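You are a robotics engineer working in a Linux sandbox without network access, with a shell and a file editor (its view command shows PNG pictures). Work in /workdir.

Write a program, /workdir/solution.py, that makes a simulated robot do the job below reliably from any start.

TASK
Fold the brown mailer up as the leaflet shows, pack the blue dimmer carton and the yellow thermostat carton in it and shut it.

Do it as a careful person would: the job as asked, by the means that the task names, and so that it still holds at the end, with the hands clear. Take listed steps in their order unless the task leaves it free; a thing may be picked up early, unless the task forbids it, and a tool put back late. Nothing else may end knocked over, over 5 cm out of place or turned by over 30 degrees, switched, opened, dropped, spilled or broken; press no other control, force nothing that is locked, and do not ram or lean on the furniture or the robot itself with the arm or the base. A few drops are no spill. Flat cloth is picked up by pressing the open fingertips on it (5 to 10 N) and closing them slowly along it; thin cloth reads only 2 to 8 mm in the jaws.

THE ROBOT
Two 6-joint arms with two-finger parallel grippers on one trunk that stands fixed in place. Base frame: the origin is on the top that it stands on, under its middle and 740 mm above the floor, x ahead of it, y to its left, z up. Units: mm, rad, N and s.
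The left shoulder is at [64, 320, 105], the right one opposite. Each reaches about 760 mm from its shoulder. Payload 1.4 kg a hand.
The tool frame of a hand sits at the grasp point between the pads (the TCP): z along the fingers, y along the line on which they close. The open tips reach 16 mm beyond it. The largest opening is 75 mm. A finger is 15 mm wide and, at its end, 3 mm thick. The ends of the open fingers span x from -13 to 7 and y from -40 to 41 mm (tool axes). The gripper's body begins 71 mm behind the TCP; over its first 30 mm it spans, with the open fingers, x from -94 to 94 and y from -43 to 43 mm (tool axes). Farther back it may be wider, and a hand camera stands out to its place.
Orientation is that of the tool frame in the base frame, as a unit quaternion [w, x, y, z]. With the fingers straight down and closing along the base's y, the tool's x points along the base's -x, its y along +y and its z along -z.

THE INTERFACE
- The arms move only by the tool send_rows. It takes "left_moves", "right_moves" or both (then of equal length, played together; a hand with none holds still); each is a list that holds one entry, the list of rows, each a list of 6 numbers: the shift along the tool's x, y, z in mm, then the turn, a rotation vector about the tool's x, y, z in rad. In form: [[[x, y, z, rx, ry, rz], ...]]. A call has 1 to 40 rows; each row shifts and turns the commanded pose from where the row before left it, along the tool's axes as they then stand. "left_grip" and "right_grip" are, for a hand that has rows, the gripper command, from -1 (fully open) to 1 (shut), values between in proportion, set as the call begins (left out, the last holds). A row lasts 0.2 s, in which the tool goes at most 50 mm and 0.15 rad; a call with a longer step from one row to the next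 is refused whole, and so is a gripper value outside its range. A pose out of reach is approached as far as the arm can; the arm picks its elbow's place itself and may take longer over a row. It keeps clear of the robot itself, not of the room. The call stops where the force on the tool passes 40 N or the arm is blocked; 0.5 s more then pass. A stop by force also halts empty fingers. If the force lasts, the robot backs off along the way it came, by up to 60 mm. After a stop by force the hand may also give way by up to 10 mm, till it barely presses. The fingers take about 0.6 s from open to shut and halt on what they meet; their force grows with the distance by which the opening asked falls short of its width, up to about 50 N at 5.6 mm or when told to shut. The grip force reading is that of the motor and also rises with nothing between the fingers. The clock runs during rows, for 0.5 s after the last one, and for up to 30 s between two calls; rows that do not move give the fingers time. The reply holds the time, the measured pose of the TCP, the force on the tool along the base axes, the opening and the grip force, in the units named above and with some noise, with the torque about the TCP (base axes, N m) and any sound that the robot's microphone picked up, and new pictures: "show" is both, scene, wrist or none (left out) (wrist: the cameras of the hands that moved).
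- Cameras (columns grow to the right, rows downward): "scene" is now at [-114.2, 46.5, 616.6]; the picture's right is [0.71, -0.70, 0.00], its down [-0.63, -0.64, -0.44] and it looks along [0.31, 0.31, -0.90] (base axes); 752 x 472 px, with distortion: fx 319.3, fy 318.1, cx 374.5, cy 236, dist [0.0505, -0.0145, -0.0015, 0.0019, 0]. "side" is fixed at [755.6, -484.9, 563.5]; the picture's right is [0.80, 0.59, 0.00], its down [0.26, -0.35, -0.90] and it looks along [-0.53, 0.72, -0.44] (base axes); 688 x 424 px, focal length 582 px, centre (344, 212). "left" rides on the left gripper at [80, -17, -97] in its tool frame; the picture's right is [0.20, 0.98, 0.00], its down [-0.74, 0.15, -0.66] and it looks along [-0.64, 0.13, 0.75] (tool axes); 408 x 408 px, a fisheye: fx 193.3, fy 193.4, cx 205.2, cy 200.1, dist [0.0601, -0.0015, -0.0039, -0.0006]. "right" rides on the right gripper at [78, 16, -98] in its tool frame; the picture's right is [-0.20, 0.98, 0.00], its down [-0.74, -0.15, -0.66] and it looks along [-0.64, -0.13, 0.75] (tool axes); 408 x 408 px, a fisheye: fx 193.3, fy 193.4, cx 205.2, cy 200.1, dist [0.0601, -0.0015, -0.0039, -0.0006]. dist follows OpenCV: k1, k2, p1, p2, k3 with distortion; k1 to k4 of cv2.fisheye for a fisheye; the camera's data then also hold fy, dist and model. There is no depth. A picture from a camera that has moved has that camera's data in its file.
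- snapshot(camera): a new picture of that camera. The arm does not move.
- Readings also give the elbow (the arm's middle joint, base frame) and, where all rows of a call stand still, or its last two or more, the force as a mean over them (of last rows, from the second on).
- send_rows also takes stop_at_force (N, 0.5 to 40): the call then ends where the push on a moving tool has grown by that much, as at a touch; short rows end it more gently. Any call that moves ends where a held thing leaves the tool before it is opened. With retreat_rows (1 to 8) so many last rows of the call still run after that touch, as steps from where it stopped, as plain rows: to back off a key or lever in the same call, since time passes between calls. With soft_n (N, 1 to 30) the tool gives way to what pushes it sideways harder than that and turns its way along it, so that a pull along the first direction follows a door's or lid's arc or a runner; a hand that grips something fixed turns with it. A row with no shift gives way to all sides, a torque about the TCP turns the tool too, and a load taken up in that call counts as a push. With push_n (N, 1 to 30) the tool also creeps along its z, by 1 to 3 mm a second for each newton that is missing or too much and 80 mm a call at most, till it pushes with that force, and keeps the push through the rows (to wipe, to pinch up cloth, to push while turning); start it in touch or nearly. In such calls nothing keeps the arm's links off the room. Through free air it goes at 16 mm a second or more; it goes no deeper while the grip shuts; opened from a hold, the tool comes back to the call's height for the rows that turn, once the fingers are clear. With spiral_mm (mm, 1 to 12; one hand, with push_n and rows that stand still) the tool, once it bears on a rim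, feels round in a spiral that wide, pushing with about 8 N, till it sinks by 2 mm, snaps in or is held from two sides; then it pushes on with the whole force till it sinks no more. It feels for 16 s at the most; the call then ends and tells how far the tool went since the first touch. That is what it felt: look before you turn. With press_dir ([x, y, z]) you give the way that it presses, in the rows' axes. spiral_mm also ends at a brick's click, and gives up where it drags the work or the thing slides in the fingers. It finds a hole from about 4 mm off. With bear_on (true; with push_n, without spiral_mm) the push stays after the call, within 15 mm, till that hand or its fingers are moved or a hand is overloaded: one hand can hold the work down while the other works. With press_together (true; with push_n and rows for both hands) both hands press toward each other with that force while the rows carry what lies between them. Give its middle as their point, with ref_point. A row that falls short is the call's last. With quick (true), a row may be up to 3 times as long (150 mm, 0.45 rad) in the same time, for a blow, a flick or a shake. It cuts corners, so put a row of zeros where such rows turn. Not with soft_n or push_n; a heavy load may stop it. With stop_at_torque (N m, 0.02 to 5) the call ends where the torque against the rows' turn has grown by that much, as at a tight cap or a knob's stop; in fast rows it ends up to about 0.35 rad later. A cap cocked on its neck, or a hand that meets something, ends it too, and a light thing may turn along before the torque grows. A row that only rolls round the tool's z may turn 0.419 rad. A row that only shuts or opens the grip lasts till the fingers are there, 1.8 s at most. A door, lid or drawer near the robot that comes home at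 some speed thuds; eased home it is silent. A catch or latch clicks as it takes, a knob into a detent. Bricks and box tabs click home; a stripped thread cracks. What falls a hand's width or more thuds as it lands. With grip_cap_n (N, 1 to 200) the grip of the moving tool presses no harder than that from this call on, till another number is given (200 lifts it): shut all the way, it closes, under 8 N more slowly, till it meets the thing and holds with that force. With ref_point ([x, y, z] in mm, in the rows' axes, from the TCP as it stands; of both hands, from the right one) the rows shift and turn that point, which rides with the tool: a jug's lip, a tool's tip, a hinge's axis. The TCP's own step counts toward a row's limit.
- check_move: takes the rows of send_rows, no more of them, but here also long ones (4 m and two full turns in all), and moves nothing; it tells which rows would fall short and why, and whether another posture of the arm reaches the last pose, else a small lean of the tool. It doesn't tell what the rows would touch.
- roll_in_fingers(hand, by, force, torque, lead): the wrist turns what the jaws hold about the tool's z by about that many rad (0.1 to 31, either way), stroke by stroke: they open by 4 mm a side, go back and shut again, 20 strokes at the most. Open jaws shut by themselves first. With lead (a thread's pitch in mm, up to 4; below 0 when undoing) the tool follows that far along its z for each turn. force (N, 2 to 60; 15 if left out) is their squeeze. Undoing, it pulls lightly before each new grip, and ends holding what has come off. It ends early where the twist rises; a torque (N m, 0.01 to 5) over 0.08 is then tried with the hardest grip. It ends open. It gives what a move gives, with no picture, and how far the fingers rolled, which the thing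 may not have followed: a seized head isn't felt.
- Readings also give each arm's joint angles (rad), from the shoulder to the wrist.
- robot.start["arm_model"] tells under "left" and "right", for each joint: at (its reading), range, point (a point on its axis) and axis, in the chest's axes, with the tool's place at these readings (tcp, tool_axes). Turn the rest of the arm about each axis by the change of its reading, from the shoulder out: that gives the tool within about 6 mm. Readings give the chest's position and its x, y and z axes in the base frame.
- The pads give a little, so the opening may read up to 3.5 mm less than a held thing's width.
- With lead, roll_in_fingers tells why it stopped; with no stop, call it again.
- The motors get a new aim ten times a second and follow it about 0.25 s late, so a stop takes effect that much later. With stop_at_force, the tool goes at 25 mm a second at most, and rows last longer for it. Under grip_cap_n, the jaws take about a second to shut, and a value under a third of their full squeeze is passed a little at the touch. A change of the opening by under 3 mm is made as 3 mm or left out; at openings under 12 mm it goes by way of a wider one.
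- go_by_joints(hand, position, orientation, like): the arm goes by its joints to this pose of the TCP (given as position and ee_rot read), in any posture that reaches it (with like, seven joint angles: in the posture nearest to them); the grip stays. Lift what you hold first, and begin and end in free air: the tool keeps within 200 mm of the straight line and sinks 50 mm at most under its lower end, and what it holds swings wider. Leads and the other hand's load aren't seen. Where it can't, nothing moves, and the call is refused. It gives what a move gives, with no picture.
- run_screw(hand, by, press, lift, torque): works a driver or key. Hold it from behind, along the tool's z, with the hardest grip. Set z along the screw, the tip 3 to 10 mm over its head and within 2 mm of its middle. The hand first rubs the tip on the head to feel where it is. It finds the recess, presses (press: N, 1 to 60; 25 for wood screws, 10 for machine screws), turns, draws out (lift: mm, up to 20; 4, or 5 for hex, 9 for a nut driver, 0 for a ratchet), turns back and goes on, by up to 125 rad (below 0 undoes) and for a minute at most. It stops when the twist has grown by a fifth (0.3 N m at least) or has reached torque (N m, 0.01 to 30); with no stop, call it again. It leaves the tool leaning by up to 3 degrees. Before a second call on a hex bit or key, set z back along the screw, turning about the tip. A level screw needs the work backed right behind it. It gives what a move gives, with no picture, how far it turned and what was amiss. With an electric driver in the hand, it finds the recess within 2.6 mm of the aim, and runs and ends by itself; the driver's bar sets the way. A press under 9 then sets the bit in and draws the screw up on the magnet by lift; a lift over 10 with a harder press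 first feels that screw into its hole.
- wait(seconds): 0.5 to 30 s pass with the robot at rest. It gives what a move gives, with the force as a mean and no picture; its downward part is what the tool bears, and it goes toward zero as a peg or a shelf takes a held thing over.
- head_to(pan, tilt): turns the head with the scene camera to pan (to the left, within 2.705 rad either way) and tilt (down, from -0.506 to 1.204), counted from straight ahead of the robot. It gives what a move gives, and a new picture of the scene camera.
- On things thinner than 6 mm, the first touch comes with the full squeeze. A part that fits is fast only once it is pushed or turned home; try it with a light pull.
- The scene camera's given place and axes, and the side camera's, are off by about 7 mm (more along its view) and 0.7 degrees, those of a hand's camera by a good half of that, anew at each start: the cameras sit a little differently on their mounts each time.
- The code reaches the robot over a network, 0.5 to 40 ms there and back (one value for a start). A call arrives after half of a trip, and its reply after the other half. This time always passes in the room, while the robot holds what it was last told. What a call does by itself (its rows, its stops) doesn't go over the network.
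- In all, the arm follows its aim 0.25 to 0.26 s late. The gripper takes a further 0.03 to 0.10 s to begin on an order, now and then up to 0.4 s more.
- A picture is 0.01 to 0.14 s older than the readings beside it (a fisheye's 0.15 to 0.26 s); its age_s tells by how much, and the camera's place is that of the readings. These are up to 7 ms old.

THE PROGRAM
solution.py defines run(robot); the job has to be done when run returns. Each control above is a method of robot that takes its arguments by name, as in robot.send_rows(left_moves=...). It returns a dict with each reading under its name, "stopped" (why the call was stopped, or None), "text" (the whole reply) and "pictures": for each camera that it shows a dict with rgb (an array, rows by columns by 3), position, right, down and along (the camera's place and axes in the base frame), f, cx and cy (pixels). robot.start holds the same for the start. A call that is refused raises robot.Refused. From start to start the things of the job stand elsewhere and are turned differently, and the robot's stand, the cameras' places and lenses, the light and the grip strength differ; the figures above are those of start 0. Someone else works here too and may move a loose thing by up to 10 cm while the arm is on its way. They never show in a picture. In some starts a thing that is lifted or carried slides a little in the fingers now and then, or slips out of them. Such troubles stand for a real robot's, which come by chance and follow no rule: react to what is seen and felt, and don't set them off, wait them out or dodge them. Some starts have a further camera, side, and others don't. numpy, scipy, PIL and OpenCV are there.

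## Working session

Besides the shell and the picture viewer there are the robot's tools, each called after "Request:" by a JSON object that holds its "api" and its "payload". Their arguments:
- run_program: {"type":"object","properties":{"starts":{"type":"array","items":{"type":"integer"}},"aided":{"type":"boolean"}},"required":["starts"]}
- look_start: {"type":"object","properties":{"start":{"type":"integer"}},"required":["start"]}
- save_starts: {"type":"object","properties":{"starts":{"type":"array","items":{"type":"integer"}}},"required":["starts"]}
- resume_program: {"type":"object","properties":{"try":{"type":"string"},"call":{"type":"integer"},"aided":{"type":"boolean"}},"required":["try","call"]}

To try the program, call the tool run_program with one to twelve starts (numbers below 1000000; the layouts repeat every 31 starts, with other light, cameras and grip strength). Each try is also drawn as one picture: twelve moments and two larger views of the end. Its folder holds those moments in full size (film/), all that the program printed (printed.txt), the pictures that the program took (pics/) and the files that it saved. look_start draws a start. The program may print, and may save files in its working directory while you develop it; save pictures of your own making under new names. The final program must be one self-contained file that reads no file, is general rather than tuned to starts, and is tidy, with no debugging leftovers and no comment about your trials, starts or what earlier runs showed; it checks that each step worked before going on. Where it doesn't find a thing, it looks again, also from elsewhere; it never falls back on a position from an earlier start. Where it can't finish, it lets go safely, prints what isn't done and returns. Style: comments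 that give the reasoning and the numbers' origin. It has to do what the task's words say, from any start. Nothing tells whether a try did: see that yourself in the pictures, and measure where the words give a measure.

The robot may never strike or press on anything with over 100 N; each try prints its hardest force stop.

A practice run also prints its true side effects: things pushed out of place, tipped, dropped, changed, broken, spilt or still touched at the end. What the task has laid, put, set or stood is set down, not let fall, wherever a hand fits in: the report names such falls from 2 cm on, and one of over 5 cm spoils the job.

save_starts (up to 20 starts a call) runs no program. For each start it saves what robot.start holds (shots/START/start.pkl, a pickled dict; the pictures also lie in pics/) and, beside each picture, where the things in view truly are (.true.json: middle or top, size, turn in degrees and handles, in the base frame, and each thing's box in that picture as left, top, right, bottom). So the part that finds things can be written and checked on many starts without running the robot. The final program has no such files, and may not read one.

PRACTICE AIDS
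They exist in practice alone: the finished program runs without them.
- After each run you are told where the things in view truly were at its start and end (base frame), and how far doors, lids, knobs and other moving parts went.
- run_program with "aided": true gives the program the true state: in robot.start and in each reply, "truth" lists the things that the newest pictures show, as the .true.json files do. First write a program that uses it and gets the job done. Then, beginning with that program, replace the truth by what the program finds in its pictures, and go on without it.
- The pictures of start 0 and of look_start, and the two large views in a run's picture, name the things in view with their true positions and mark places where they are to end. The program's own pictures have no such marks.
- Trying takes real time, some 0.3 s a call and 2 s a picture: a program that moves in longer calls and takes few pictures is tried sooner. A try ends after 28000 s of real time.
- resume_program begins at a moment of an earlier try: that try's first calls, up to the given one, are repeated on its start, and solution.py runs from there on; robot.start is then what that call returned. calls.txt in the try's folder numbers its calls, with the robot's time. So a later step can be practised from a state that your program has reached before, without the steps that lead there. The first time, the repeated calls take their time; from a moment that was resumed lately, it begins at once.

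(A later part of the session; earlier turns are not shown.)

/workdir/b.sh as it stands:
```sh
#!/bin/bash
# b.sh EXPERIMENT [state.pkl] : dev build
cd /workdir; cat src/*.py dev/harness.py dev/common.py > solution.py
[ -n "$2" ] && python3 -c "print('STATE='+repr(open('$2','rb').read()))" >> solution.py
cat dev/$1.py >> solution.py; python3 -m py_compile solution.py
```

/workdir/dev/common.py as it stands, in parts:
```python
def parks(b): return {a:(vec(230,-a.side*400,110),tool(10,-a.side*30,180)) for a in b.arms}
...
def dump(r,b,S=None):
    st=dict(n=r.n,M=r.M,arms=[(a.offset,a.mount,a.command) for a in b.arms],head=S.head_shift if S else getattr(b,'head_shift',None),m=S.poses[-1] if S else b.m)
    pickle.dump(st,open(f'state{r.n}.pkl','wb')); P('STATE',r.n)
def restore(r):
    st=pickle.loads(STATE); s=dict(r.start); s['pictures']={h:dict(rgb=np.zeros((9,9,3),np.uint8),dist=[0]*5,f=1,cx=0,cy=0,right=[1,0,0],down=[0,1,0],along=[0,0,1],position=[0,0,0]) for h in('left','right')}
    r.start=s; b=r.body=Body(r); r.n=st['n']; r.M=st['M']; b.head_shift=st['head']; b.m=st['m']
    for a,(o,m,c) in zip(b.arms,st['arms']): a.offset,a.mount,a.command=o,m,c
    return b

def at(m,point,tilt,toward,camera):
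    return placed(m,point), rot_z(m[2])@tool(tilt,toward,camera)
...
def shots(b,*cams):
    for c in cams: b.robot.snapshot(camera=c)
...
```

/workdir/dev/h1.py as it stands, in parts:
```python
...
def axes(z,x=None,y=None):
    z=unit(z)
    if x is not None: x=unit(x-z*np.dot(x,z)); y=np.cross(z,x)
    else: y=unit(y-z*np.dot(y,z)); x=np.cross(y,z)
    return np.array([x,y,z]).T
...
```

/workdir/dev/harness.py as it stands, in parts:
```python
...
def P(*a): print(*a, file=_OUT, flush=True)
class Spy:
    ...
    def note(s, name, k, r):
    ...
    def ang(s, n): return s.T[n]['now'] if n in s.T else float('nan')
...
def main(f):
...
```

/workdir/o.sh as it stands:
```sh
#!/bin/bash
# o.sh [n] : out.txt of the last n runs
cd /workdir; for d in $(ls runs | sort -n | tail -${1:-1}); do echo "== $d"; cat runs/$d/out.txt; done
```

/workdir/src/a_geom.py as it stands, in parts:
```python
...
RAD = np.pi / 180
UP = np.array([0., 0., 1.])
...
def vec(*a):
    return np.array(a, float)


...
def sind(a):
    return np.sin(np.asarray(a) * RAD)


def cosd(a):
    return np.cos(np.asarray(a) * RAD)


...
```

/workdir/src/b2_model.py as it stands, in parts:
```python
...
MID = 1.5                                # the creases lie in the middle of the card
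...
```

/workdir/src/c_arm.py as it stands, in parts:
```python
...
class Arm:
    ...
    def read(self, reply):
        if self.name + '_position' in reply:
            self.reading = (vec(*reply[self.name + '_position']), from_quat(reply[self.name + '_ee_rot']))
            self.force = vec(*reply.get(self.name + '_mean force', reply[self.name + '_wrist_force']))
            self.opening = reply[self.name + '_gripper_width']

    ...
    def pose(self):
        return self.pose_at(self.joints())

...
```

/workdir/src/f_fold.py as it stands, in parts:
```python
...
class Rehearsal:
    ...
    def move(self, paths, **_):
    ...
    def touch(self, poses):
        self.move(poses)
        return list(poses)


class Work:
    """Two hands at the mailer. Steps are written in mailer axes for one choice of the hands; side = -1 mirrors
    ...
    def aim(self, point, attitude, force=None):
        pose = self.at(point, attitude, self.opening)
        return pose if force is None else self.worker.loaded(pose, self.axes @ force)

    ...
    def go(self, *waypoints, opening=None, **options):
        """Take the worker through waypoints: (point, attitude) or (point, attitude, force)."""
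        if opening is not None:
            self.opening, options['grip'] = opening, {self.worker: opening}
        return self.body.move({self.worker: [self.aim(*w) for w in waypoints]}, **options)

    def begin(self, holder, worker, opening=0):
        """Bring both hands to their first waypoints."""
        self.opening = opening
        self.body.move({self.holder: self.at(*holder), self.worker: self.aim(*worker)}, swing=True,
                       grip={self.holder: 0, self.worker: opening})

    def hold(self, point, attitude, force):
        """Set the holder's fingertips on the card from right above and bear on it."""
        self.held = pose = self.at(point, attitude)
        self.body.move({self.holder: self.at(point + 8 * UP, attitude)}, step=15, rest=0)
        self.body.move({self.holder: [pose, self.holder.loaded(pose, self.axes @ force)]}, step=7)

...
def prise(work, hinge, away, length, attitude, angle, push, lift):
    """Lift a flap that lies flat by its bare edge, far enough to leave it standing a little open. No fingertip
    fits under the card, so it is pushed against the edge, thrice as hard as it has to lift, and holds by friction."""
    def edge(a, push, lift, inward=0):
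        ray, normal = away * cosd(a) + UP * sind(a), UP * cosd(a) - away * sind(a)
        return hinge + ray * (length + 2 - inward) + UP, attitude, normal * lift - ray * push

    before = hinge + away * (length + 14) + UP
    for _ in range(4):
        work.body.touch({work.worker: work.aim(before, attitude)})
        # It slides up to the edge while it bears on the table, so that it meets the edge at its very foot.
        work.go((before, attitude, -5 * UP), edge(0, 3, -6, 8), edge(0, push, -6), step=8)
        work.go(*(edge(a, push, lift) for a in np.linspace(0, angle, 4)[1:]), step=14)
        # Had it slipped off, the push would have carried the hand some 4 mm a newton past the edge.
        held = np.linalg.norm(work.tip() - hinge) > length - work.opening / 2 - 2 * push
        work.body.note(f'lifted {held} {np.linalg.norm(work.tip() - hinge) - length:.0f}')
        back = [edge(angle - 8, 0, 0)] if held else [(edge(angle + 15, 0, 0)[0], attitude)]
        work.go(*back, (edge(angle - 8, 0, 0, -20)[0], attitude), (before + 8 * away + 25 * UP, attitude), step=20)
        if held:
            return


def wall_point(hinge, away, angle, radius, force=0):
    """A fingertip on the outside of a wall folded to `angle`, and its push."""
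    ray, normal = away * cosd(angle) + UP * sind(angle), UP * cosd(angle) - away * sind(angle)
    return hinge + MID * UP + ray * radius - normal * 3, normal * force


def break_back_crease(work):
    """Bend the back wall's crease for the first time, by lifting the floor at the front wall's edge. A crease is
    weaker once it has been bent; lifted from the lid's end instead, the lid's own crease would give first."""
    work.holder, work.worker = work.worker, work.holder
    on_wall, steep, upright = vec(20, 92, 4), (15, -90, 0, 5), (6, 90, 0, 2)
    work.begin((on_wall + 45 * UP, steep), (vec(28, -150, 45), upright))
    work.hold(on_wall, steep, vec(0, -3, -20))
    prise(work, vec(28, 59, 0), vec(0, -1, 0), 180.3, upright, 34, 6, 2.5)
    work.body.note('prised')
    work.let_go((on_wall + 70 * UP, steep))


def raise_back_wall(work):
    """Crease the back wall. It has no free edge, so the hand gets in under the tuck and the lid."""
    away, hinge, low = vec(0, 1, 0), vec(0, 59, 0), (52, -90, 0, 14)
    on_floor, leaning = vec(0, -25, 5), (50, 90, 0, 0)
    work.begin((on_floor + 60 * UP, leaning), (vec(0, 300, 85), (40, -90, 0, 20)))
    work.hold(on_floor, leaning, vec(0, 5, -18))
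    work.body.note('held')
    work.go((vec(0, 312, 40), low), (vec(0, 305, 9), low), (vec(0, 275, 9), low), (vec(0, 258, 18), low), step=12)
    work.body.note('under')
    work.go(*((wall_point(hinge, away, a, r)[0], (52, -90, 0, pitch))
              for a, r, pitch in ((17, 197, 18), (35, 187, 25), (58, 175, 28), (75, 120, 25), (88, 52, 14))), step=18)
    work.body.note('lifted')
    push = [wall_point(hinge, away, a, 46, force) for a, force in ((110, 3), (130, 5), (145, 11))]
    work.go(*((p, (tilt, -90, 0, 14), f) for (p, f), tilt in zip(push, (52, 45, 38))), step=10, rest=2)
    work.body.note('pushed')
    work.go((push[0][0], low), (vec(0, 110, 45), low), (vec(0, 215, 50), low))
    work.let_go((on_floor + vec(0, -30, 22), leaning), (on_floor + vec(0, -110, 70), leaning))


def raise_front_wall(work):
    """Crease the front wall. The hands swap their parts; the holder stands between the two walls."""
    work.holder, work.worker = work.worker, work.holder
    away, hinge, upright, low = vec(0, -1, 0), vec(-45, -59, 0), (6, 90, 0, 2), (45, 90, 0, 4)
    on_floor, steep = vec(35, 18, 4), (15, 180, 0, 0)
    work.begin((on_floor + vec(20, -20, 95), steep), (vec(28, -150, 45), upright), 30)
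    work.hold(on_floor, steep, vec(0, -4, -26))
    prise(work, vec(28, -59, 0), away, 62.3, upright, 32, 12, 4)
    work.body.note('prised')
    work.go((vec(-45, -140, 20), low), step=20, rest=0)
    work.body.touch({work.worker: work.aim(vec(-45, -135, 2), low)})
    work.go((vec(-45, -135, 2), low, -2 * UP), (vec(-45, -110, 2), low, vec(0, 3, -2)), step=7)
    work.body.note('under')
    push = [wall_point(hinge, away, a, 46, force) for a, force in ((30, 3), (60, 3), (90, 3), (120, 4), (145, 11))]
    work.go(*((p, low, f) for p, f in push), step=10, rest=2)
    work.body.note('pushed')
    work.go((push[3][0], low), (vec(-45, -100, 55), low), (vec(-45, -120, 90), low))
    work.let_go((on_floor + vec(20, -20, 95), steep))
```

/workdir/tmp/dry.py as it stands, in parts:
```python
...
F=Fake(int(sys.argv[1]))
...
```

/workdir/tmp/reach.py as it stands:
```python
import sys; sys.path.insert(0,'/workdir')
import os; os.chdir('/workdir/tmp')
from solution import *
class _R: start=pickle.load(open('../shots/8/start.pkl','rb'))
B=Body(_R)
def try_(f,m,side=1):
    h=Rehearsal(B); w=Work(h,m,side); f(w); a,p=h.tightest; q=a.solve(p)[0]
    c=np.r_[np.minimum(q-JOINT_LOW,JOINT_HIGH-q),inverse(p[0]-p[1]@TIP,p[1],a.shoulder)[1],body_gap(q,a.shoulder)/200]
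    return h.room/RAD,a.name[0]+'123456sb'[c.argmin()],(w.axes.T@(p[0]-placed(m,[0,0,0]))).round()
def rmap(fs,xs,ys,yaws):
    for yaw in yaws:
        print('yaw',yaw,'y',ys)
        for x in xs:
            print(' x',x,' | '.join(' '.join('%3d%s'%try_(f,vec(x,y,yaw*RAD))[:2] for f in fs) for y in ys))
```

Request:
{"api": "resume_program", "payload": {"try": "025_start8", "call": 51, "aided": true}}

```text
start 8: the program ran to its end; ended at 188 s after 48 calls; force stops 0; side effects: none; picture: runs/039_start8/film.png
truly, at the start (base frame, mm): brown mailer middle [219.0, 135.0, 2.0], turned 94.0 degrees; blue dimmer carton middle [252.0, 468.0, 19.0], turned 48.0 degrees; brown mailer inside top [215.0, 135.0, 3.0], turned 94.0 degrees; yellow thermostat carton middle [185.0, 528.0, 17.0], turned 48.0 degrees; order board middle [220.0, 497.0, 4.0], turned 48.0 degrees; brown mailer left inner wall middle [233.0, -59.0, 2.0], turned to 0.0 degrees (shut 90.0, open 0.0); brown mailer left wall top middle [230.0, -25.0, 2.0], turned to 0.0 degrees (shut 90.0, open 0.0); brown mailer left front ear middle [316.0, 25.0, 2.0], turned to -0.0 degrees (shut 90.0, open 0.0); brown mailer left outer wall middle [228.0, 10.0, 2.0], turned to -0.0 degrees (shut 90.0, open 0.0); brown mailer right inner wall middle [205.0, 328.0, 2.0], turned to 0.0 degrees (shut 90.0, open 0.0); brown mailer right wall top middle [207.0, 294.0, 2.0], turned to 0.0 degrees (shut 90.0, open 0.0); brown mailer left back ear middle [138.0, 12.0, 2.0], turned to 0.0 degrees (shut 90.0, open 0.0); brown mailer right back ear middle [122.0, 244.0, 2.0], turned to 0.0 degrees (shut 90.0, open 0.0); brown mailer right outer wall middle [210.0, 259.0, 2.0], turned to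 -0.0 degrees (shut 90.0, open 0.0)
truly, at the end (base frame, mm): brown mailer middle [289.0, -19.0, 2.0], turned -164.0 degrees; blue dimmer carton middle [252.0, 468.0, 19.0], turned 48.0 degrees; brown mailer inside top [290.0, -23.0, 3.0], turned -164.0 degrees; yellow thermostat carton middle [185.0, 528.0, 17.0], turned 48.0 degrees; order board middle [220.0, 497.0, 4.0], turned 48.0 degrees; brown mailer right lid wing middle [221.0, -166.0, 73.0], turned to -1.1 degrees (shut 90.0, open 0.0); brown mailer tuck flap middle [324.0, -141.0, 157.0], turned to -6.0 degrees (shut 90.0, open 0.0); brown mailer lid middle [322.0, -136.0, 72.0], turned to 76.5 degrees (shut 90.0, open 0.0); brown mailer right back ear middle [202.0, -136.0, 8.0], turned to 0.6 degrees (shut 90.0, open 0.0); brown mailer back wall middle [314.0, -106.0, 8.0], turned to 12.0 degrees (shut 90.0, open 0.0); brown mailer front wall middle [264.0, 68.0, 2.0], turned to 0.7 degrees (shut 90.0, open 0.0); brown mailer left front ear middle [376.0, 99.0, 2.0], turned to 0.2 degrees (shut 90.0, open 0.0); brown mailer left lid wing middle [424.0, -108.0, 73.0], turned to -1.1 degrees (shut 90.0, open 0.0); brown mailer right wall top middle [135.0, -63.0, 2.0], turned to -0.0 degrees (shut 90.0, open 0.0); brown mailer right inner wall middle [102.0, -72.0, 3.0], turned to -0.0 degrees (shut 90.0, open 0.0); brown mailer right outer wall middle [169.0, -53.0, 2.0], turned to 0.7 degrees (shut 90.0, open 0.0)
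truly, parts that move: brown mailer left inner wall turns from 90 (shut) to 0 (open) degrees: 0 at the start, 0 to 0 on the way, 0 at the end; brown mailer left wall top turns from 90 (shut) to 0 (open) degrees: 0 at the start, 0 to 0.4 on the way, 0.3 at the end; brown mailer left front ear turns from 90 (shut) to 0 (open) degrees: -0 at the start, -0 to 0.3 on the way, 0.2 at the end; brown mailer left outer wall turns from 90 (shut) to 0 (open) degrees: -0 at the start, -0 to 0.8 on the way, 0.7 at the end; brown mailer right inner wall turns from 90 (shut) to 0 (open) degrees: 0 at the start, 0 to 0 on the way, -0 at the end; brown mailer right wall top turns from 90 (shut) to 0 (open) degrees: 0 at the start, 0 to 0 on the way, -0 at the end; brown mailer left back ear turns from 90 (shut) to 0 (open) degrees: 0 at the start, 0 to 0.2 on the way, 0.2 at the end; brown mailer right back ear turns from 90 (shut) to 0 (open) degrees: 0 at the start, 0 to 0.6 on the way, 0.6 at the end
```

```bash
cd /workdir && ./o.sh; CROP=250,80,620,424 python3 dev/sheet.py L side 1 999 280 1550
```

```text
== 039_start8
stroke 1.15 [ 289.8  -17.3 -165.3] [ 289.  -18. -164.]
STATE 58
67 lifted False -21: l [ 17.5 -55.3 111. ] e[-1.4 -2.2 -0.3] F[ 0.9 -1.4 -0.9] w0 | M[289.0, -19.0] -164.0 t1 
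74 lifted True 2: l [  27.7 -100.7  105.5] e[  8.3 -38.2  -5.9] F[ 0.4 -7.5  2. ] w0 | M[292.0, -28.0] -164.0 t33 bw=33 fw=6 row=2
77 prised: l [  28.1 -145.    27.5] e[ 0.4 -0.7  1.5] F[-1.2  2.3  0.3] w0 | M[289.0, -19.0] -164.0 t6 bw=6
STATE 78
83 held: r [ -1.5 299.2  84.2] e[-1.2  0.2 -0.8] F[ 1.4 -1.6 -0.9] w0 | M[289.0, -19.0] -164.0 t0 bw=7
86 under: r [  0.  260.8  14.4] e[ 0.3  3.8 -3.6] F[-0.7  3.4  0.5] w0 | M[289.0, -19.0] -164.0 t0 bw=12
89 lifted: r [-4.3 65.  57. ] e[-4.1  2.2  3.7] F[1.3 1.3 1.5] w0 | M[289.0, -19.0] -164.0 t0 bw=24 l=129
92 pushed: r [-1.3 15.  44.5] e[-20.8  -5.8  33.2] F[ 2.3  9.  12.7] w0 | M[289.0, -19.0] -164.0 t0 bw=40 llw=-9 l=140 rlw=-10 tf=-20
96 done: r [ -0.9 213.   49.7] e[-0.6 -1.1 -0.3] F[ 0.4 -2.   0. ] w0 | M[289.0, -19.0] -164.0 t0 bw=12 l=76 tf=-6
99 parked: r [159.2 350.1 109.8] e[-2.5  0.2 -0.2] F[-1.8 -0.7 -1.8] w0 | M[289.0, -19.0] -164.0 t0 bw=12 l=76 tf=-6
STATE 99
calls 99 t 188.1 cpu 1
9
```

```bash
cd /workdir && cat > dev/x9.py <<'E'
def ex(r):
    b=restore(r); L,R=b.arms; w=Work(b,b.m,1); away=vec(0,1,0); hinge=vec(0,236.2,0); length=55.3
    steep=(25,90,0,0); on=vec(0,170,4)
    b.move({L:w.at(on+45*UP,steep)},swing=True,grip={L:0}); w.hold(on,steep,vec(0,5,-22))
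    for wd,t,pi in [(30,5,0),(30,20,0),(30,12,10),(0,5,0),(0,20,0),(0,12,10)]:
      s=f'w{wd} t{t} p{pi}:'
      for f in (2,4,6):
        att=(t,-90,0,pi)
        def edge(a,push,lift,inward=0):
            ray,n=away*cosd(a)+UP*sind(a),UP*cosd(a)-away*sind(a); return hinge+ray*(length+2-inward)+UP,att,n*lift-ray*push
        bef=hinge+away*(length+14)+UP
        w.go((bef+20*UP,att),opening=wd,rest=0); b.touch({R:w.aim(bef,att)})
        w.go((bef,att,-5*UP),edge(0,3,-6,8),edge(0,f,-6),step=8)
        s+=f' | f{f}'
        for a,T in ((4,3),(11,5)):
            w.go(edge(a,f,T),step=14); shots(b,'right'); F=w.axes.T@R.force; an=r.ang('tuck flap')
            s+=f" a{an:.1f} N{F[1]*cosd(an)+F[2]*sind(an):.1f} T{F[1]*sind(an)-F[2]*cosd(an):.1f}"
        w.go(edge(3,1,0),(bef+15*UP,att),step=15,rest=0)
      P(s)
    b.note('end')
run=main(ex)
E
./b.sh x9 runs/025_start8/state51.pkl; N=2 python3 tmp/dry.py 8 253 0 197
```

```text
calls 235 t 0.0 cpu 0
```

Request:
{"api": "resume_program", "payload": {"try": "025_start8", "call": 51, "aided": true}}

```text
start 8: the program ran to its end; ended at 287 s after 166 calls; force stops 0; side effects: spares box lid is still touched; picture: runs/040_start8/film.png
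truly, at the start (base frame, mm): brown mailer middle [219.0, 135.0, 2.0], turned 94.0 degrees; blue dimmer carton middle [252.0, 468.0, 19.0], turned 48.0 degrees; brown mailer inside top [215.0, 135.0, 3.0], turned 94.0 degrees; yellow thermostat carton middle [185.0, 528.0, 17.0], turned 48.0 degrees; order board middle [220.0, 497.0, 4.0], turned 48.0 degrees; brown mailer left inner wall middle [233.0, -59.0, 2.0], turned to 0.0 degrees (shut 90.0, open 0.0); brown mailer left wall top middle [230.0, -25.0, 2.0], turned to 0.0 degrees (shut 90.0, open 0.0); brown mailer left front ear middle [316.0, 25.0, 2.0], turned to -0.0 degrees (shut 90.0, open 0.0); brown mailer left outer wall middle [228.0, 10.0, 2.0], turned to -0.0 degrees (shut 90.0, open 0.0); brown mailer right inner wall middle [205.0, 328.0, 2.0], turned to 0.0 degrees (shut 90.0, open 0.0); brown mailer right wall top middle [207.0, 294.0, 2.0], turned to 0.0 degrees (shut 90.0, open 0.0); brown mailer left back ear middle [138.0, 12.0, 2.0], turned to 0.0 degrees (shut 90.0, open 0.0); brown mailer right back ear middle [122.0, 244.0, 2.0], turned to 0.0 degrees (shut 90.0, open 0.0); brown mailer right outer wall middle [210.0, 259.0, 2.0], turned to -0.0 degrees (shut 90.0, open 0.0)
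truly, at the end (base frame, mm): brown mailer middle [254.0, -1.0, 2.0], turned -163.0 degrees; blue dimmer carton middle [252.0, 468.0, 19.0], turned 48.0 degrees; brown mailer inside top [255.0, -5.0, 3.0], turned -163.0 degrees; yellow thermostat carton middle [185.0, 528.0, 17.0], turned 48.0 degrees; brown mailer lid middle [307.0, -172.0, 2.0], turned to 0.0 degrees (shut 90.0, open 0.0); brown mailer tuck flap middle [332.0, -254.0, 2.0], turned to 0.0 degrees (shut 90.0, open 0.0); brown mailer back wall middle [281.0, -88.0, 2.0], turned to -0.0 degrees (shut 90.0, open 0.0); brown mailer left lid wing middle [408.0, -142.0, 2.0], turned to 0.2 degrees (shut 90.0, open 0.0); brown mailer right lid wing middle [206.0, -204.0, 2.0], turned to 0.2 degrees (shut 90.0, open 0.0); brown mailer left back ear middle [391.0, -52.0, 2.0], turned to 0.2 degrees (shut 90.0, open 0.0); brown mailer right back ear middle [169.0, -121.0, 2.0], turned to 0.3 degrees (shut 90.0, open 0.0); brown mailer left outer wall middle [373.0, 36.0, 2.0], turned to -0.0 degrees (shut 90.0, open 0.0); brown mailer right outer wall middle [134.0, -38.0, 2.0], turned to -0.0 degrees (shut 90.0, open 0.0); brown mailer left wall top middle [406.0, 46.0, 2.0], turned to 0.3 degrees (shut 90.0, open 0.0); brown mailer right wall top middle [101.0, -49.0, 2.0], turned to -0.0 degrees (shut 90.0, open 0.0); brown mailer front wall middle [227.0, 85.0, 2.0], turned to 0.0 degrees (shut 90.0, open 0.0)
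truly, parts that move: brown mailer left inner wall turns from 90 (shut) to 0 (open) degrees: 0 at the start, 0 to 0 on the way, 0 at the end; brown mailer left wall top turns from 90 (shut) to 0 (open) degrees: 0 at the start, 0 to 0.4 on the way, 0.3 at the end; brown mailer left front ear turns from 90 (shut) to 0 (open) degrees: -0 at the start, -0 to 0.3 on the way, 0.3 at the end; brown mailer left outer wall turns from 90 (shut) to 0 (open) degrees: -0 at the start, -0 to -0 on the way, -0 at the end; brown mailer right inner wall turns from 90 (shut) to 0 (open) degrees: 0 at the start, 0 to 0 on the way, 0 at the end; brown mailer right wall top turns from 90 (shut) to 0 (open) degrees: 0 at the start, 0 to 0 on the way, -0 at the end; brown mailer left back ear turns from 90 (shut) to 0 (open) degrees: 0 at the start, 0 to 0.2 on the way, 0.2 at the end; brown mailer right back ear turns from 90 (shut) to 0 (open) degrees: 0 at the start, 0 to 0.3 on the way, 0.3 at the end
```

```bash
cd /workdir && ./o.sh
```

```text
== 040_start8
w30 t5 p0: | f2 a3.4 N-0.3 T1.8 a0.5 N0.4 T1.2 | f4 a1.6 N4.4 T1.7 a0.0 N0.8 T1.4 | f6 a2.7 N7.1 T1.5 a9.1 N6.1 T4.0
w30 t20 p0: | f2 a0.0 N-0.0 T1.1 a0.0 N0.5 T2.0 | f4 a2.3 N2.7 T1.3 a0.5 N1.5 T0.2 | f6 a1.9 N6.1 T2.3 a9.9 N6.0 T4.2
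w30 t12 p10: | f2 a1.7 N2.3 T2.2 a0.2 N3.3 T0.6 | f4 a1.4 N3.9 T1.9 a9.4 N4.5 T4.6 | f6 a2.6 N5.7 T1.6 a9.7 N6.6 T3.4
w0 t5 p0: | f2 a3.2 N3.2 T2.0 a9.5 N3.8 T4.0 | f4 a1.4 N4.2 T1.5 a9.2 N4.4 T3.4 | f6 a2.5 N5.2 T2.8 a9.3 N4.9 T3.7
w0 t20 p0: | f2 a0.5 N1.8 T0.4 a0.5 N0.1 T1.7 | f4 a1.0 N2.1 T0.5 a1.0 N0.5 T1.7 | f6 a2.0 N5.8 T0.7 a0.1 N2.5 T1.0
w0 t12 p10: | f2 a1.1 N0.0 T2.6 a0.9 N0.9 T0.8 | f4 a2.3 N6.7 T0.6 a0.2 N0.7 T3.2 | f6 a1.8 N5.4 T1.2 a9.0 N6.9 T3.1
217 end: l [ -1.6 162.4   0. ] e[-2.8 40.9 68.5] F[-1.1 -4.8 15.1] w0 r [ -2.4 302.9  13.1] e[ 0.7  0.2 -2.9] F[ 3.6 -1.8 -1.6] w0 | M[254.0, -1.0] -163.0 t0 
calls 217 t 287.2 cpu 1
```

```bash
cd /workdir && python3 tmp/lg.py 39 62 75 l; python3 tmp/lg.py 38 55 66 l; python3 tmp/lg.py 40 136 150 r
```

```text
62 send t=138.2 | l [  27.6 -136.4   10.9] e[-0.4 -1.1  1.9] F[-1.3  0.8  2.6] w0 oz2.8 
63 send t=139.9 | l [  28.4 -136.9   -0.4] e[ 0.7 -0.6  8.6] F[-1.7 -1.2  8.7] w0 oz2.8 
64 send t=142.4 | l [  27.4 -124.2    1.5] e[ 10.2 -32.2  -1.1] F[-2.4 -3.7  6.5] w0 oz4.2 
65 send t=145.2 | l [ 17.5 -55.3 111. ] e[-1.4 -2.2 -0.3] F[ 0.9 -1.4 -0.9] w0 oz4.2 
68 send t=147.9 | l [  28.9 -144.6   26.9] e[ 1.2 -0.4  0.9] F[-0.8  2.1 -0.2] w0 oz4.2 
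69 send t=148.8 | l [  27.6 -137.7   11.8] e[-0.1 -1.5  2.8] F[-0.2 -0.1  1.7] w0 oz4.2 
70 send t=150.5 | l [  27.5 -136.9    1.2] e[-0.2 -0.6 10.2] F[-1.3 -0.6  9.3] w0 oz4.2 
71 send t=153.0 | l [  28.6 -133.5    1.5] e[ 11.  -32.   -1.1] F[-0.3 -3.3  5.6] w0 oz4.0 
72 send t=155.8 | l [  27.7 -100.7  105.5] e[  8.3 -38.2  -5.9] F[ 0.4 -7.5  2. ] w0 oz4.0 
75 send t=158.5 | l [  28.1 -145.    27.5] e[ 0.4 -0.7  1.5] F[-1.2  2.3  0.3] w0 oz4.0 
55 send t=121.2 | l [  27.  -139.    11.1] e[ 1.3 -1.3  2.1] F[-2.3 -0.8  1.3] w0 oz0.0 
56 send t=122.9 | l [  27.4 -138.8   -2.8] e[ 0.8 -0.8  6.2] F[-0.8  0.4  7.1] w0 oz0.0 
57 send t=125.8 | l [  27.6 -124.     1.6] e[ 12.6 -30.9  -2.6] F[ 1.  -7.1  3.8] w0 oz3.9 
58 send t=128.5 | l [ 15.8 -56.5 111.8] e[-1.2 -2.3 -0.4] F[ 0.4 -2.1 -2.9] w0 oz3.9 
61 send t=131.3 | l [  27.8 -147.    27. ] e[ 1.2 -1.   1. ] F[-2.8  4.6  1.6] w0 oz3.9 
62 send t=132.2 | l [  26.5 -139.6   11.5] e[-0.1 -1.6  2.5] F[-0.  -0.8  1.5] w0 oz3.9 
63 send t=133.9 | l [  26.4 -139.2    1. ] e[-0.2 -1.2 10. ] F[-0.5 -1.4 10.2] w0 oz3.9 
64 send t=136.8 | l [  25.5 -123.7    2.4] e[ 10.5 -30.7  -1.9] F[ 0.2 -3.6  4.2] w0 oz3.8 
65 send t=139.5 | l [ 17.  -56.3 112.9] e[ 0.  -2.1  0.7] F[ 0.3 -1.4 -0.2] w0 oz3.8 
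136 send t=207.0 | r [ -3.8 303.1  19.5] e[ 0.3  0.1 -1.5] F[ 7.  -0.8 -2.4] w0 oz-0.8 
137 send t=208.0 | r [ -4.5 303.3   9.2] e[-0.4  0.3  0.2] F[-1.3  1.5  0.9] w0 oz-0.8 
138 send t=209.7 | r [ -4.7 303.4  -0.4] e[-0.7  0.4  8.6] F[-2.9  1.4  8.7] w0 oz-0.8 
139 send t=212.0 | r [ -5.1 297.2   1. ] e[-2.9 15.   8.4] F[-0.1  2.1  6.5] w0 oz0.6 
140 send t=213.2 | r [ -4.7 293.7   4.4] e[-3.1 13.6 -5.3] F[-5.6  3.3 -1.8] w0 oz0.6 
142 send t=214.1 | r [ -4.  292.4  10.9] e[-3.2 16.8 -8.5] F[ 0.8  4.4 -3.3] w0 oz0.6 
144 send t=215.5 | r [ -1.4 303.2  12.2] e[ 1.6  0.5 -3.8] F[ 5.2 -3.3 -3.2] w0 oz0.6 
145 send t=216.2 | r [ -2.2 302.7  16.7] e[ 0.8  0.  -4.3] F[ 3.4 -1.1 -4.1] w0 oz0.6 
146 send t=216.9 | r [ -3.9 303.7  10.4] e[-0.9  1.1  1.4] F[-1.1  1.   2.1] w0 oz0.6 
147 send t=218.6 | r [ -2.8 303.6   0.7] e[0.3 0.9 9.7] F[-1.6  0.4  8.5] w0 oz0.6 
148 send t=220.7 | r [ -2.7 296.2   0.9] e[-3.5 23.7  7.6] F[4.4 1.6 5.7] w0 oz0.9 
149 send t=221.8 | r [ -2.5 292.8   3.5] e[-3.8 22.3 -6.7] F[-0.6  4.3 -1.4] w0 oz0.9 
```

```bash
cd /workdir
python3 - <<'E'
s=open('src/f_fold.py').read()
s=s.replace("work.go((before, attitude, -5 * UP), edge(0, 3, -6, 8), edge(0, push, -6), step=8)","work.go((before, attitude, -4 * UP), edge(0, 4, -4, 8), edge(0, push, -4), step=8)")
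s=s.replace("(6, 90, 0, 2)","(4, 90, 0, 1)").replace("upright, 34, 6, 2.5)","upright, 34, 11, 3)").replace("steep, vec(0, -3, -20))","steep, vec(0, -5, -26))")
s=s.replace("upright, 32, 12, 4)","upright, 32, 12, 5)")
a=s.index('def raise_back_wall'); b=s.index("    push = [wall_point(hinge, away, a, 46, force) for a, force in ((110, 3)")
s=s[:a]+'''def raise_back_wall(work):
    """Crease the back wall. It has no free edge, so the hand takes the lid by the tuck and swings all three up,
    which leaves room under the lid to push the wall itself."""
    away, hinge, low = vec(0, 1, 0), vec(0, 59, 0), (52, -90, 0, 14)
    on_floor, leaning = vec(0, -15, 5), (50, 90, 0, 0)

    def swung(a, radius):
        return hinge + MID * UP + vec(0, cosd(a), sind(a)) * radius, (min(90 - a, 54), -90, 0, min(14 + a / 2, 30))

    work.begin((on_floor + 60 * UP, leaning), (vec(0, 300, 75), (40, -90, 0, 20)), 50)
    work.hold(on_floor, leaning, vec(0, 5, -20))
    work.go((vec(0, 315, 30), low), (vec(0, 308, 7), low), (vec(0, 270, 7), low), step=12, rest=0)
    work.go(swung(12, 208), swung(24, 206), swung(36, 205), swung(36, 186), step=16)
    work.body.note('under')
    work.go(swung(38, 186), opening=0, rest=3)
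    work.body.note('gripped')
    work.go(*(swung(a, 187) for a in (50, 65, 80, 95)), step=20)
    work.body.note('swung')
    work.go(*(swung(a, 186) for a in (80, 65, 50)), step=25, rest=0)
    work.go(swung(48, 186), opening=40, rest=2)
    work.go(swung(46, 255), (vec(0, 290, 110), (48, -90, 0, 25)))
    work.body.note('released')
    work.go((vec(0, 250, 40), low), (vec(0, 130, 22), low), (vec(0, 90, 40), low), (wall_point(hinge, away, 88, 48)[0], low),
            opening=0, step=18)
    work.body.note('lifted')
'''+s[b:]
s=s.replace("((110, 3), (130, 5), (145, 11))","((110, 4), (130, 6), (145, 11))")
open('src/f_fold.py','w').write(s)
E
cat > dev/x8.py <<'E'
def ex(r):
    b=restore(r); b.cams=['side']; L,R=b.arms
    b.who='l'; break_back_crease(Work(b,b.m,1))
    if r.ang('back wall')<3: return
    dump(r,b)
    b.who='r'; raise_back_wall(Work(b,b.m,1)); b.note('done'); b.move(parks(b),swing=True); b.note('parked'); dump(r,b)
    if r.ang('back wall')<60 or r.ang('lid')>30 or abs(r.pose()[1]-b.m[1])>8: return
    b.who='l'; raise_front_wall(Work(b,b.m,1)); b.note('done'); b.move(parks(b),swing=True); b.note('parked'); dump(r,b)
run=main(ex)
E
./b.sh x8 runs/039_start8/state58.pkl; N=2 python3 tmp/dry.py 8 289 -18 196; cd tmp; python3 -c "
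from reach import *
rmap([break_back_crease,raise_back_wall,raise_front_wall],(250,270,290,310),(-60,-30,0,30),(185,195))
print(try_(raise_back_wall,vec(289,-18,196*RAD)))"
```

```text
calls 157 t 0.0 cpu 0

yaw 185 y (-60, -30, 0, 30)
 x 250   9rb   1rb  21rb |  16rb   0rb  14rb |  20l4   1rb  10rb |  16lb   0rb   7rb
 x 270  12rb   5rb  23r4 |  19rb   5rb  18rb |  20l4   5rb  14rb |  19lb   5rb  12rb
 x 290  16rb   7r4  23r4 |  20l4   9rb  22r4 |  20l4  11rb  19rb |  20l4   8r4  17rb
 x 310  19l4   7r4  24r4 |  19l4  13r4  23r4 |  19l4  12r4  21r4 |  19l4   9r4  18r4
yaw 195 y (-60, -30, 0, 30)
 x 250  10rb   0r4  17lb |  16rb   6r4  21lb |  20l4  11r4  14lb |  15lb   6lb   8lb
 x 270  14rb   0r4  22lb |  20rb   5r4  24lb |  20l4  11r4  17lb |  19l4   9lb  12lb
 x 290  19rb  -1r4  26r4 |  20l4   4r4  25r4 |  20l4  10r4  21lb |  20l4  12lb  16lb
 x 310  20l4  -3r4  26r4 |  20l4   2r4  25r4 |  20l4   9r4  23r4 |  20l4  15r4  21lb
(np.float64(5.639190731232748), 'r4', array([  0., 300.,  50.]))
```

Request:
{"api": "resume_program", "payload": {"try": "039_start8", "call": 58, "aided": true}}

```text
start 8: the program ran to its end; ended at 225 s after 72 calls; force stops 0; side effects: none; picture: runs/041_start8/film.png
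truly, at the start (base frame, mm): brown mailer middle [219.0, 135.0, 2.0], turned 94.0 degrees; blue dimmer carton middle [252.0, 468.0, 19.0], turned 48.0 degrees; brown mailer inside top [215.0, 135.0, 3.0], turned 94.0 degrees; yellow thermostat carton middle [185.0, 528.0, 17.0], turned 48.0 degrees; order board middle [220.0, 497.0, 4.0], turned 48.0 degrees; brown mailer left inner wall middle [233.0, -59.0, 2.0], turned to 0.0 degrees (shut 90.0, open 0.0); brown mailer left wall top middle [230.0, -25.0, 2.0], turned to 0.0 degrees (shut 90.0, open 0.0); brown mailer left front ear middle [316.0, 25.0, 2.0], turned to -0.0 degrees (shut 90.0, open 0.0); brown mailer left outer wall middle [228.0, 10.0, 2.0], turned to -0.0 degrees (shut 90.0, open 0.0); brown mailer right inner wall middle [205.0, 328.0, 2.0], turned to 0.0 degrees (shut 90.0, open 0.0); brown mailer right wall top middle [207.0, 294.0, 2.0], turned to 0.0 degrees (shut 90.0, open 0.0); brown mailer left back ear middle [138.0, 12.0, 2.0], turned to 0.0 degrees (shut 90.0, open 0.0); brown mailer right back ear middle [122.0, 244.0, 2.0], turned to 0.0 degrees (shut 90.0, open 0.0); brown mailer right outer wall middle [210.0, 259.0, 2.0], turned to -0.0 degrees (shut 90.0, open 0.0)
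truly, at the end (base frame, mm): brown mailer middle [292.0, 52.0, 2.0], turned 169.0 degrees; blue dimmer carton middle [252.0, 468.0, 19.0], turned 48.0 degrees; brown mailer inside top [291.0, 48.0, 3.0], turned 169.0 degrees; yellow thermostat carton middle [185.0, 528.0, 17.0], turned 48.0 degrees; order board middle [220.0, 497.0, 4.0], turned 48.0 degrees; brown mailer right front ear middle [196.0, 162.0, 2.0], turned to 1.1 degrees (shut 90.0, open 0.0); brown mailer front wall middle [310.0, 140.0, 2.0], turned to 0.7 degrees (shut 90.0, open 0.0); brown mailer right outer wall middle [170.0, 76.0, 2.0], turned to 0.0 degrees (shut 90.0, open 0.0); brown mailer left front ear middle [424.0, 116.0, 2.0], turned to 0.3 degrees (shut 90.0, open 0.0); brown mailer right wall top middle [135.0, 83.0, 2.0], turned to -0.0 degrees (shut 90.0, open 0.0); brown mailer right inner wall middle [102.0, 90.0, 2.0], turned to 0.0 degrees (shut 90.0, open 0.0); brown mailer lid middle [277.0, -26.0, 118.0], turned to 22.7 degrees (shut 90.0, open 0.0); brown mailer left lid wing middle [380.0, -46.0, 119.0], turned to 0.0 degrees (shut 90.0, open 0.0); brown mailer tuck flap middle [277.0, -22.0, 203.0], turned to 1.1 degrees (shut 90.0, open 0.0); brown mailer right lid wing middle [173.0, -5.0, 119.0], turned to -1.2 degrees (shut 90.0, open 0.0); brown mailer right back ear middle [165.0, 6.0, 30.0], turned to -0.9 degrees (shut 90.0, open 0.0)
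truly, parts that move: brown mailer left inner wall turns from 90 (shut) to 0 (open) degrees: 0 at the start, 0 to 0 on the way, 0 at the end; brown mailer left wall top turns from 90 (shut) to 0 (open) degrees: 0 at the start, 0 to 0.4 on the way, 0.3 at the end; brown mailer left front ear turns from 90 (shut) to 0 (open) degrees: -0 at the start, -0 to 0.3 on the way, 0.3 at the end; brown mailer left outer wall turns from 90 (shut) to 0 (open) degrees: -0 at the start, -0.2 to 0.8 on the way, -0.1 at the end; brown mailer right inner wall turns from 90 (shut) to 0 (open) degrees: 0 at the start, 0 to 0 on the way, 0 at the end; brown mailer right wall top turns from 90 (shut) to 0 (open) degrees: 0 at the start, 0 to 0 on the way, -0 at the end; brown mailer left back ear turns from 90 (shut) to 0 (open) degrees: 0 at the start, -5.9 to 0.2 on the way, -0.9 at the end; brown mailer right back ear turns from 90 (shut) to 0 (open) degrees: 0 at the start, -5.9 to 0.3 on the way, -0.9 at the end
```

```bash
cd /workdir && ./o.sh; CROP=250,80,620,424 python3 dev/sheet.py L side 1 999 280 1550
```

```text
== 041_start8
67 lifted True 2: l [ 30.2 -97.5 107. ] e[ 17.4 -63.1  -7.8] F[  1.  -11.6   4. ] w0 | M[291.0, -27.0] -164.0 t32 bw=32 fw=10 row=3
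70 prised: l [  28.9 -144.9   26.5] e[ 1.2 -0.7  0.5] F[-1.6  3.5  0.9] w0 | M[289.0, -19.0] -164.0 t5 bw=5
STATE 71
78 under: r [ -2.7 200.9 126.5] e[-2.7  6.1 -4.6] F[-1.5  2.7  0. ] w50 | M[289.0, -18.0] -164.0 t0 bw=28 l=9 tf=2
81 gripped: r [ -2.4 209.2 113.3] e[-2.4  3.6 -2.7] F[-0.8 -0.1  1.1] w2 | M[289.0, -18.0] -164.0 t0 bw=30 l=9
84 swung: r [ -4.   46.4 190. ] e[-3.7  4.6  2.2] F[ 2.2  1.9 -0.9] w2 | M[289.0, -19.0] -164.0 t0 bw=86 l=10
89 released: r [ -0.7 275.1 123.9] e[-0.4 -0.5 -1. ] F[ 0.3 -2.  -0.2] w40 | M[289.0, -19.0] -164.0 t0 bw=35
92 lifted: r [-2.8 71.6 42.1] e[-2.5  8.9 -7.3] F[-2.5  4.1  0.3] w0 | M[289.0, -19.0] -164.0 t0 bw=74
95 pushed: r [ 1.4 31.3 27.8] e[-18.1  10.4  16.5] F[-0.9 11.  11. ] w0 | M[289.0, -19.0] -164.0 t0 bw=138 lbe=-6 l=-12 rbe=-6 tf=-3
99 done: r [ -0.8 213.6  48.1] e[-0.5 -0.4 -1.9] F[ 1.4 -2.2 -1.1] w0 | M[289.0, -19.0] -164.0 t0 bw=66
102 parked: r [158.9 351.9 109.3] e[-2.9  2.  -0.7] F[-2.3  1.3  0.9] w0 | M[289.0, -19.0] -164.0 t0 bw=66
STATE 102
  !! call 108 : stopped in row 7 (right hand): the arm was blocked (forearm on something outside); the commanded pose is now the measured one
  !! call 109 : left hand out of reach, approached as far as the arm can: row 9 (row 9: the arm would meet the other arm; short by 4.0 mm and 0.0 rad)
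111 lifted True -30: l [42.7 32.4 20.5] e[0. 0. 0.] F[ -3.4 -12.   -6.7] w30 | M[292.0, 87.0] 179.0 t4 bw=70 l=23 rlw=-8
  !! call 112 : left hand out of reach, approached as far as the arm can: row 1 (row 1: the arm would meet the other arm; short by 12.0 mm and 0.087 rad)
114 prised: l [42.7 32.4 20.3] e[0. 0. 0.] F[  0.5 -15.4  -6.2] w30 | M[292.0, 87.0] 179.0 t4 bw=70 l=23 rlw=-8
120 under: l [-32.4  50.9  47. ] e[-9.5 54.7 35. ] F[-1.6  0.8 -1.2] w30 | M[283.0, 80.0] -172.0 t0 bw=77 l=24
  !! call 121 : left hand out of reach, approached as far as the arm can: row 10 (row 10: the arm would meet the other arm; short by 6.0 mm and 0.0 rad)
123 pushed: l [-29.5  50.1  67. ] e[0. 0. 0.] F[ 1.9 -8.9 -4.4] w29 | M[285.0, 75.0] -172.0 t0 bw=76 l=27
  !! call 124 : left hand out of reach, approached as far as the arm can: row 1 (row 1: the arm would meet the other arm; short by 5.0 mm and 0.052 rad)
127 done: l [-41.9  32.8  85.6] e[-4.7 15.4 18.9] F[ 1.9 -2.3 -3.3] w30 | M[288.0, 52.0] 170.0 t1 bw=82 l=24
130 parked: l [ 101.6 -315.3   92.5] e[-25.7  14.5 -17.5] F[-4.8 -0.6  0.2] w30 | M[292.0, 52.0] 169.0 t0 l=23
STATE 130
calls 130 t 224.5 cpu 1
16
```

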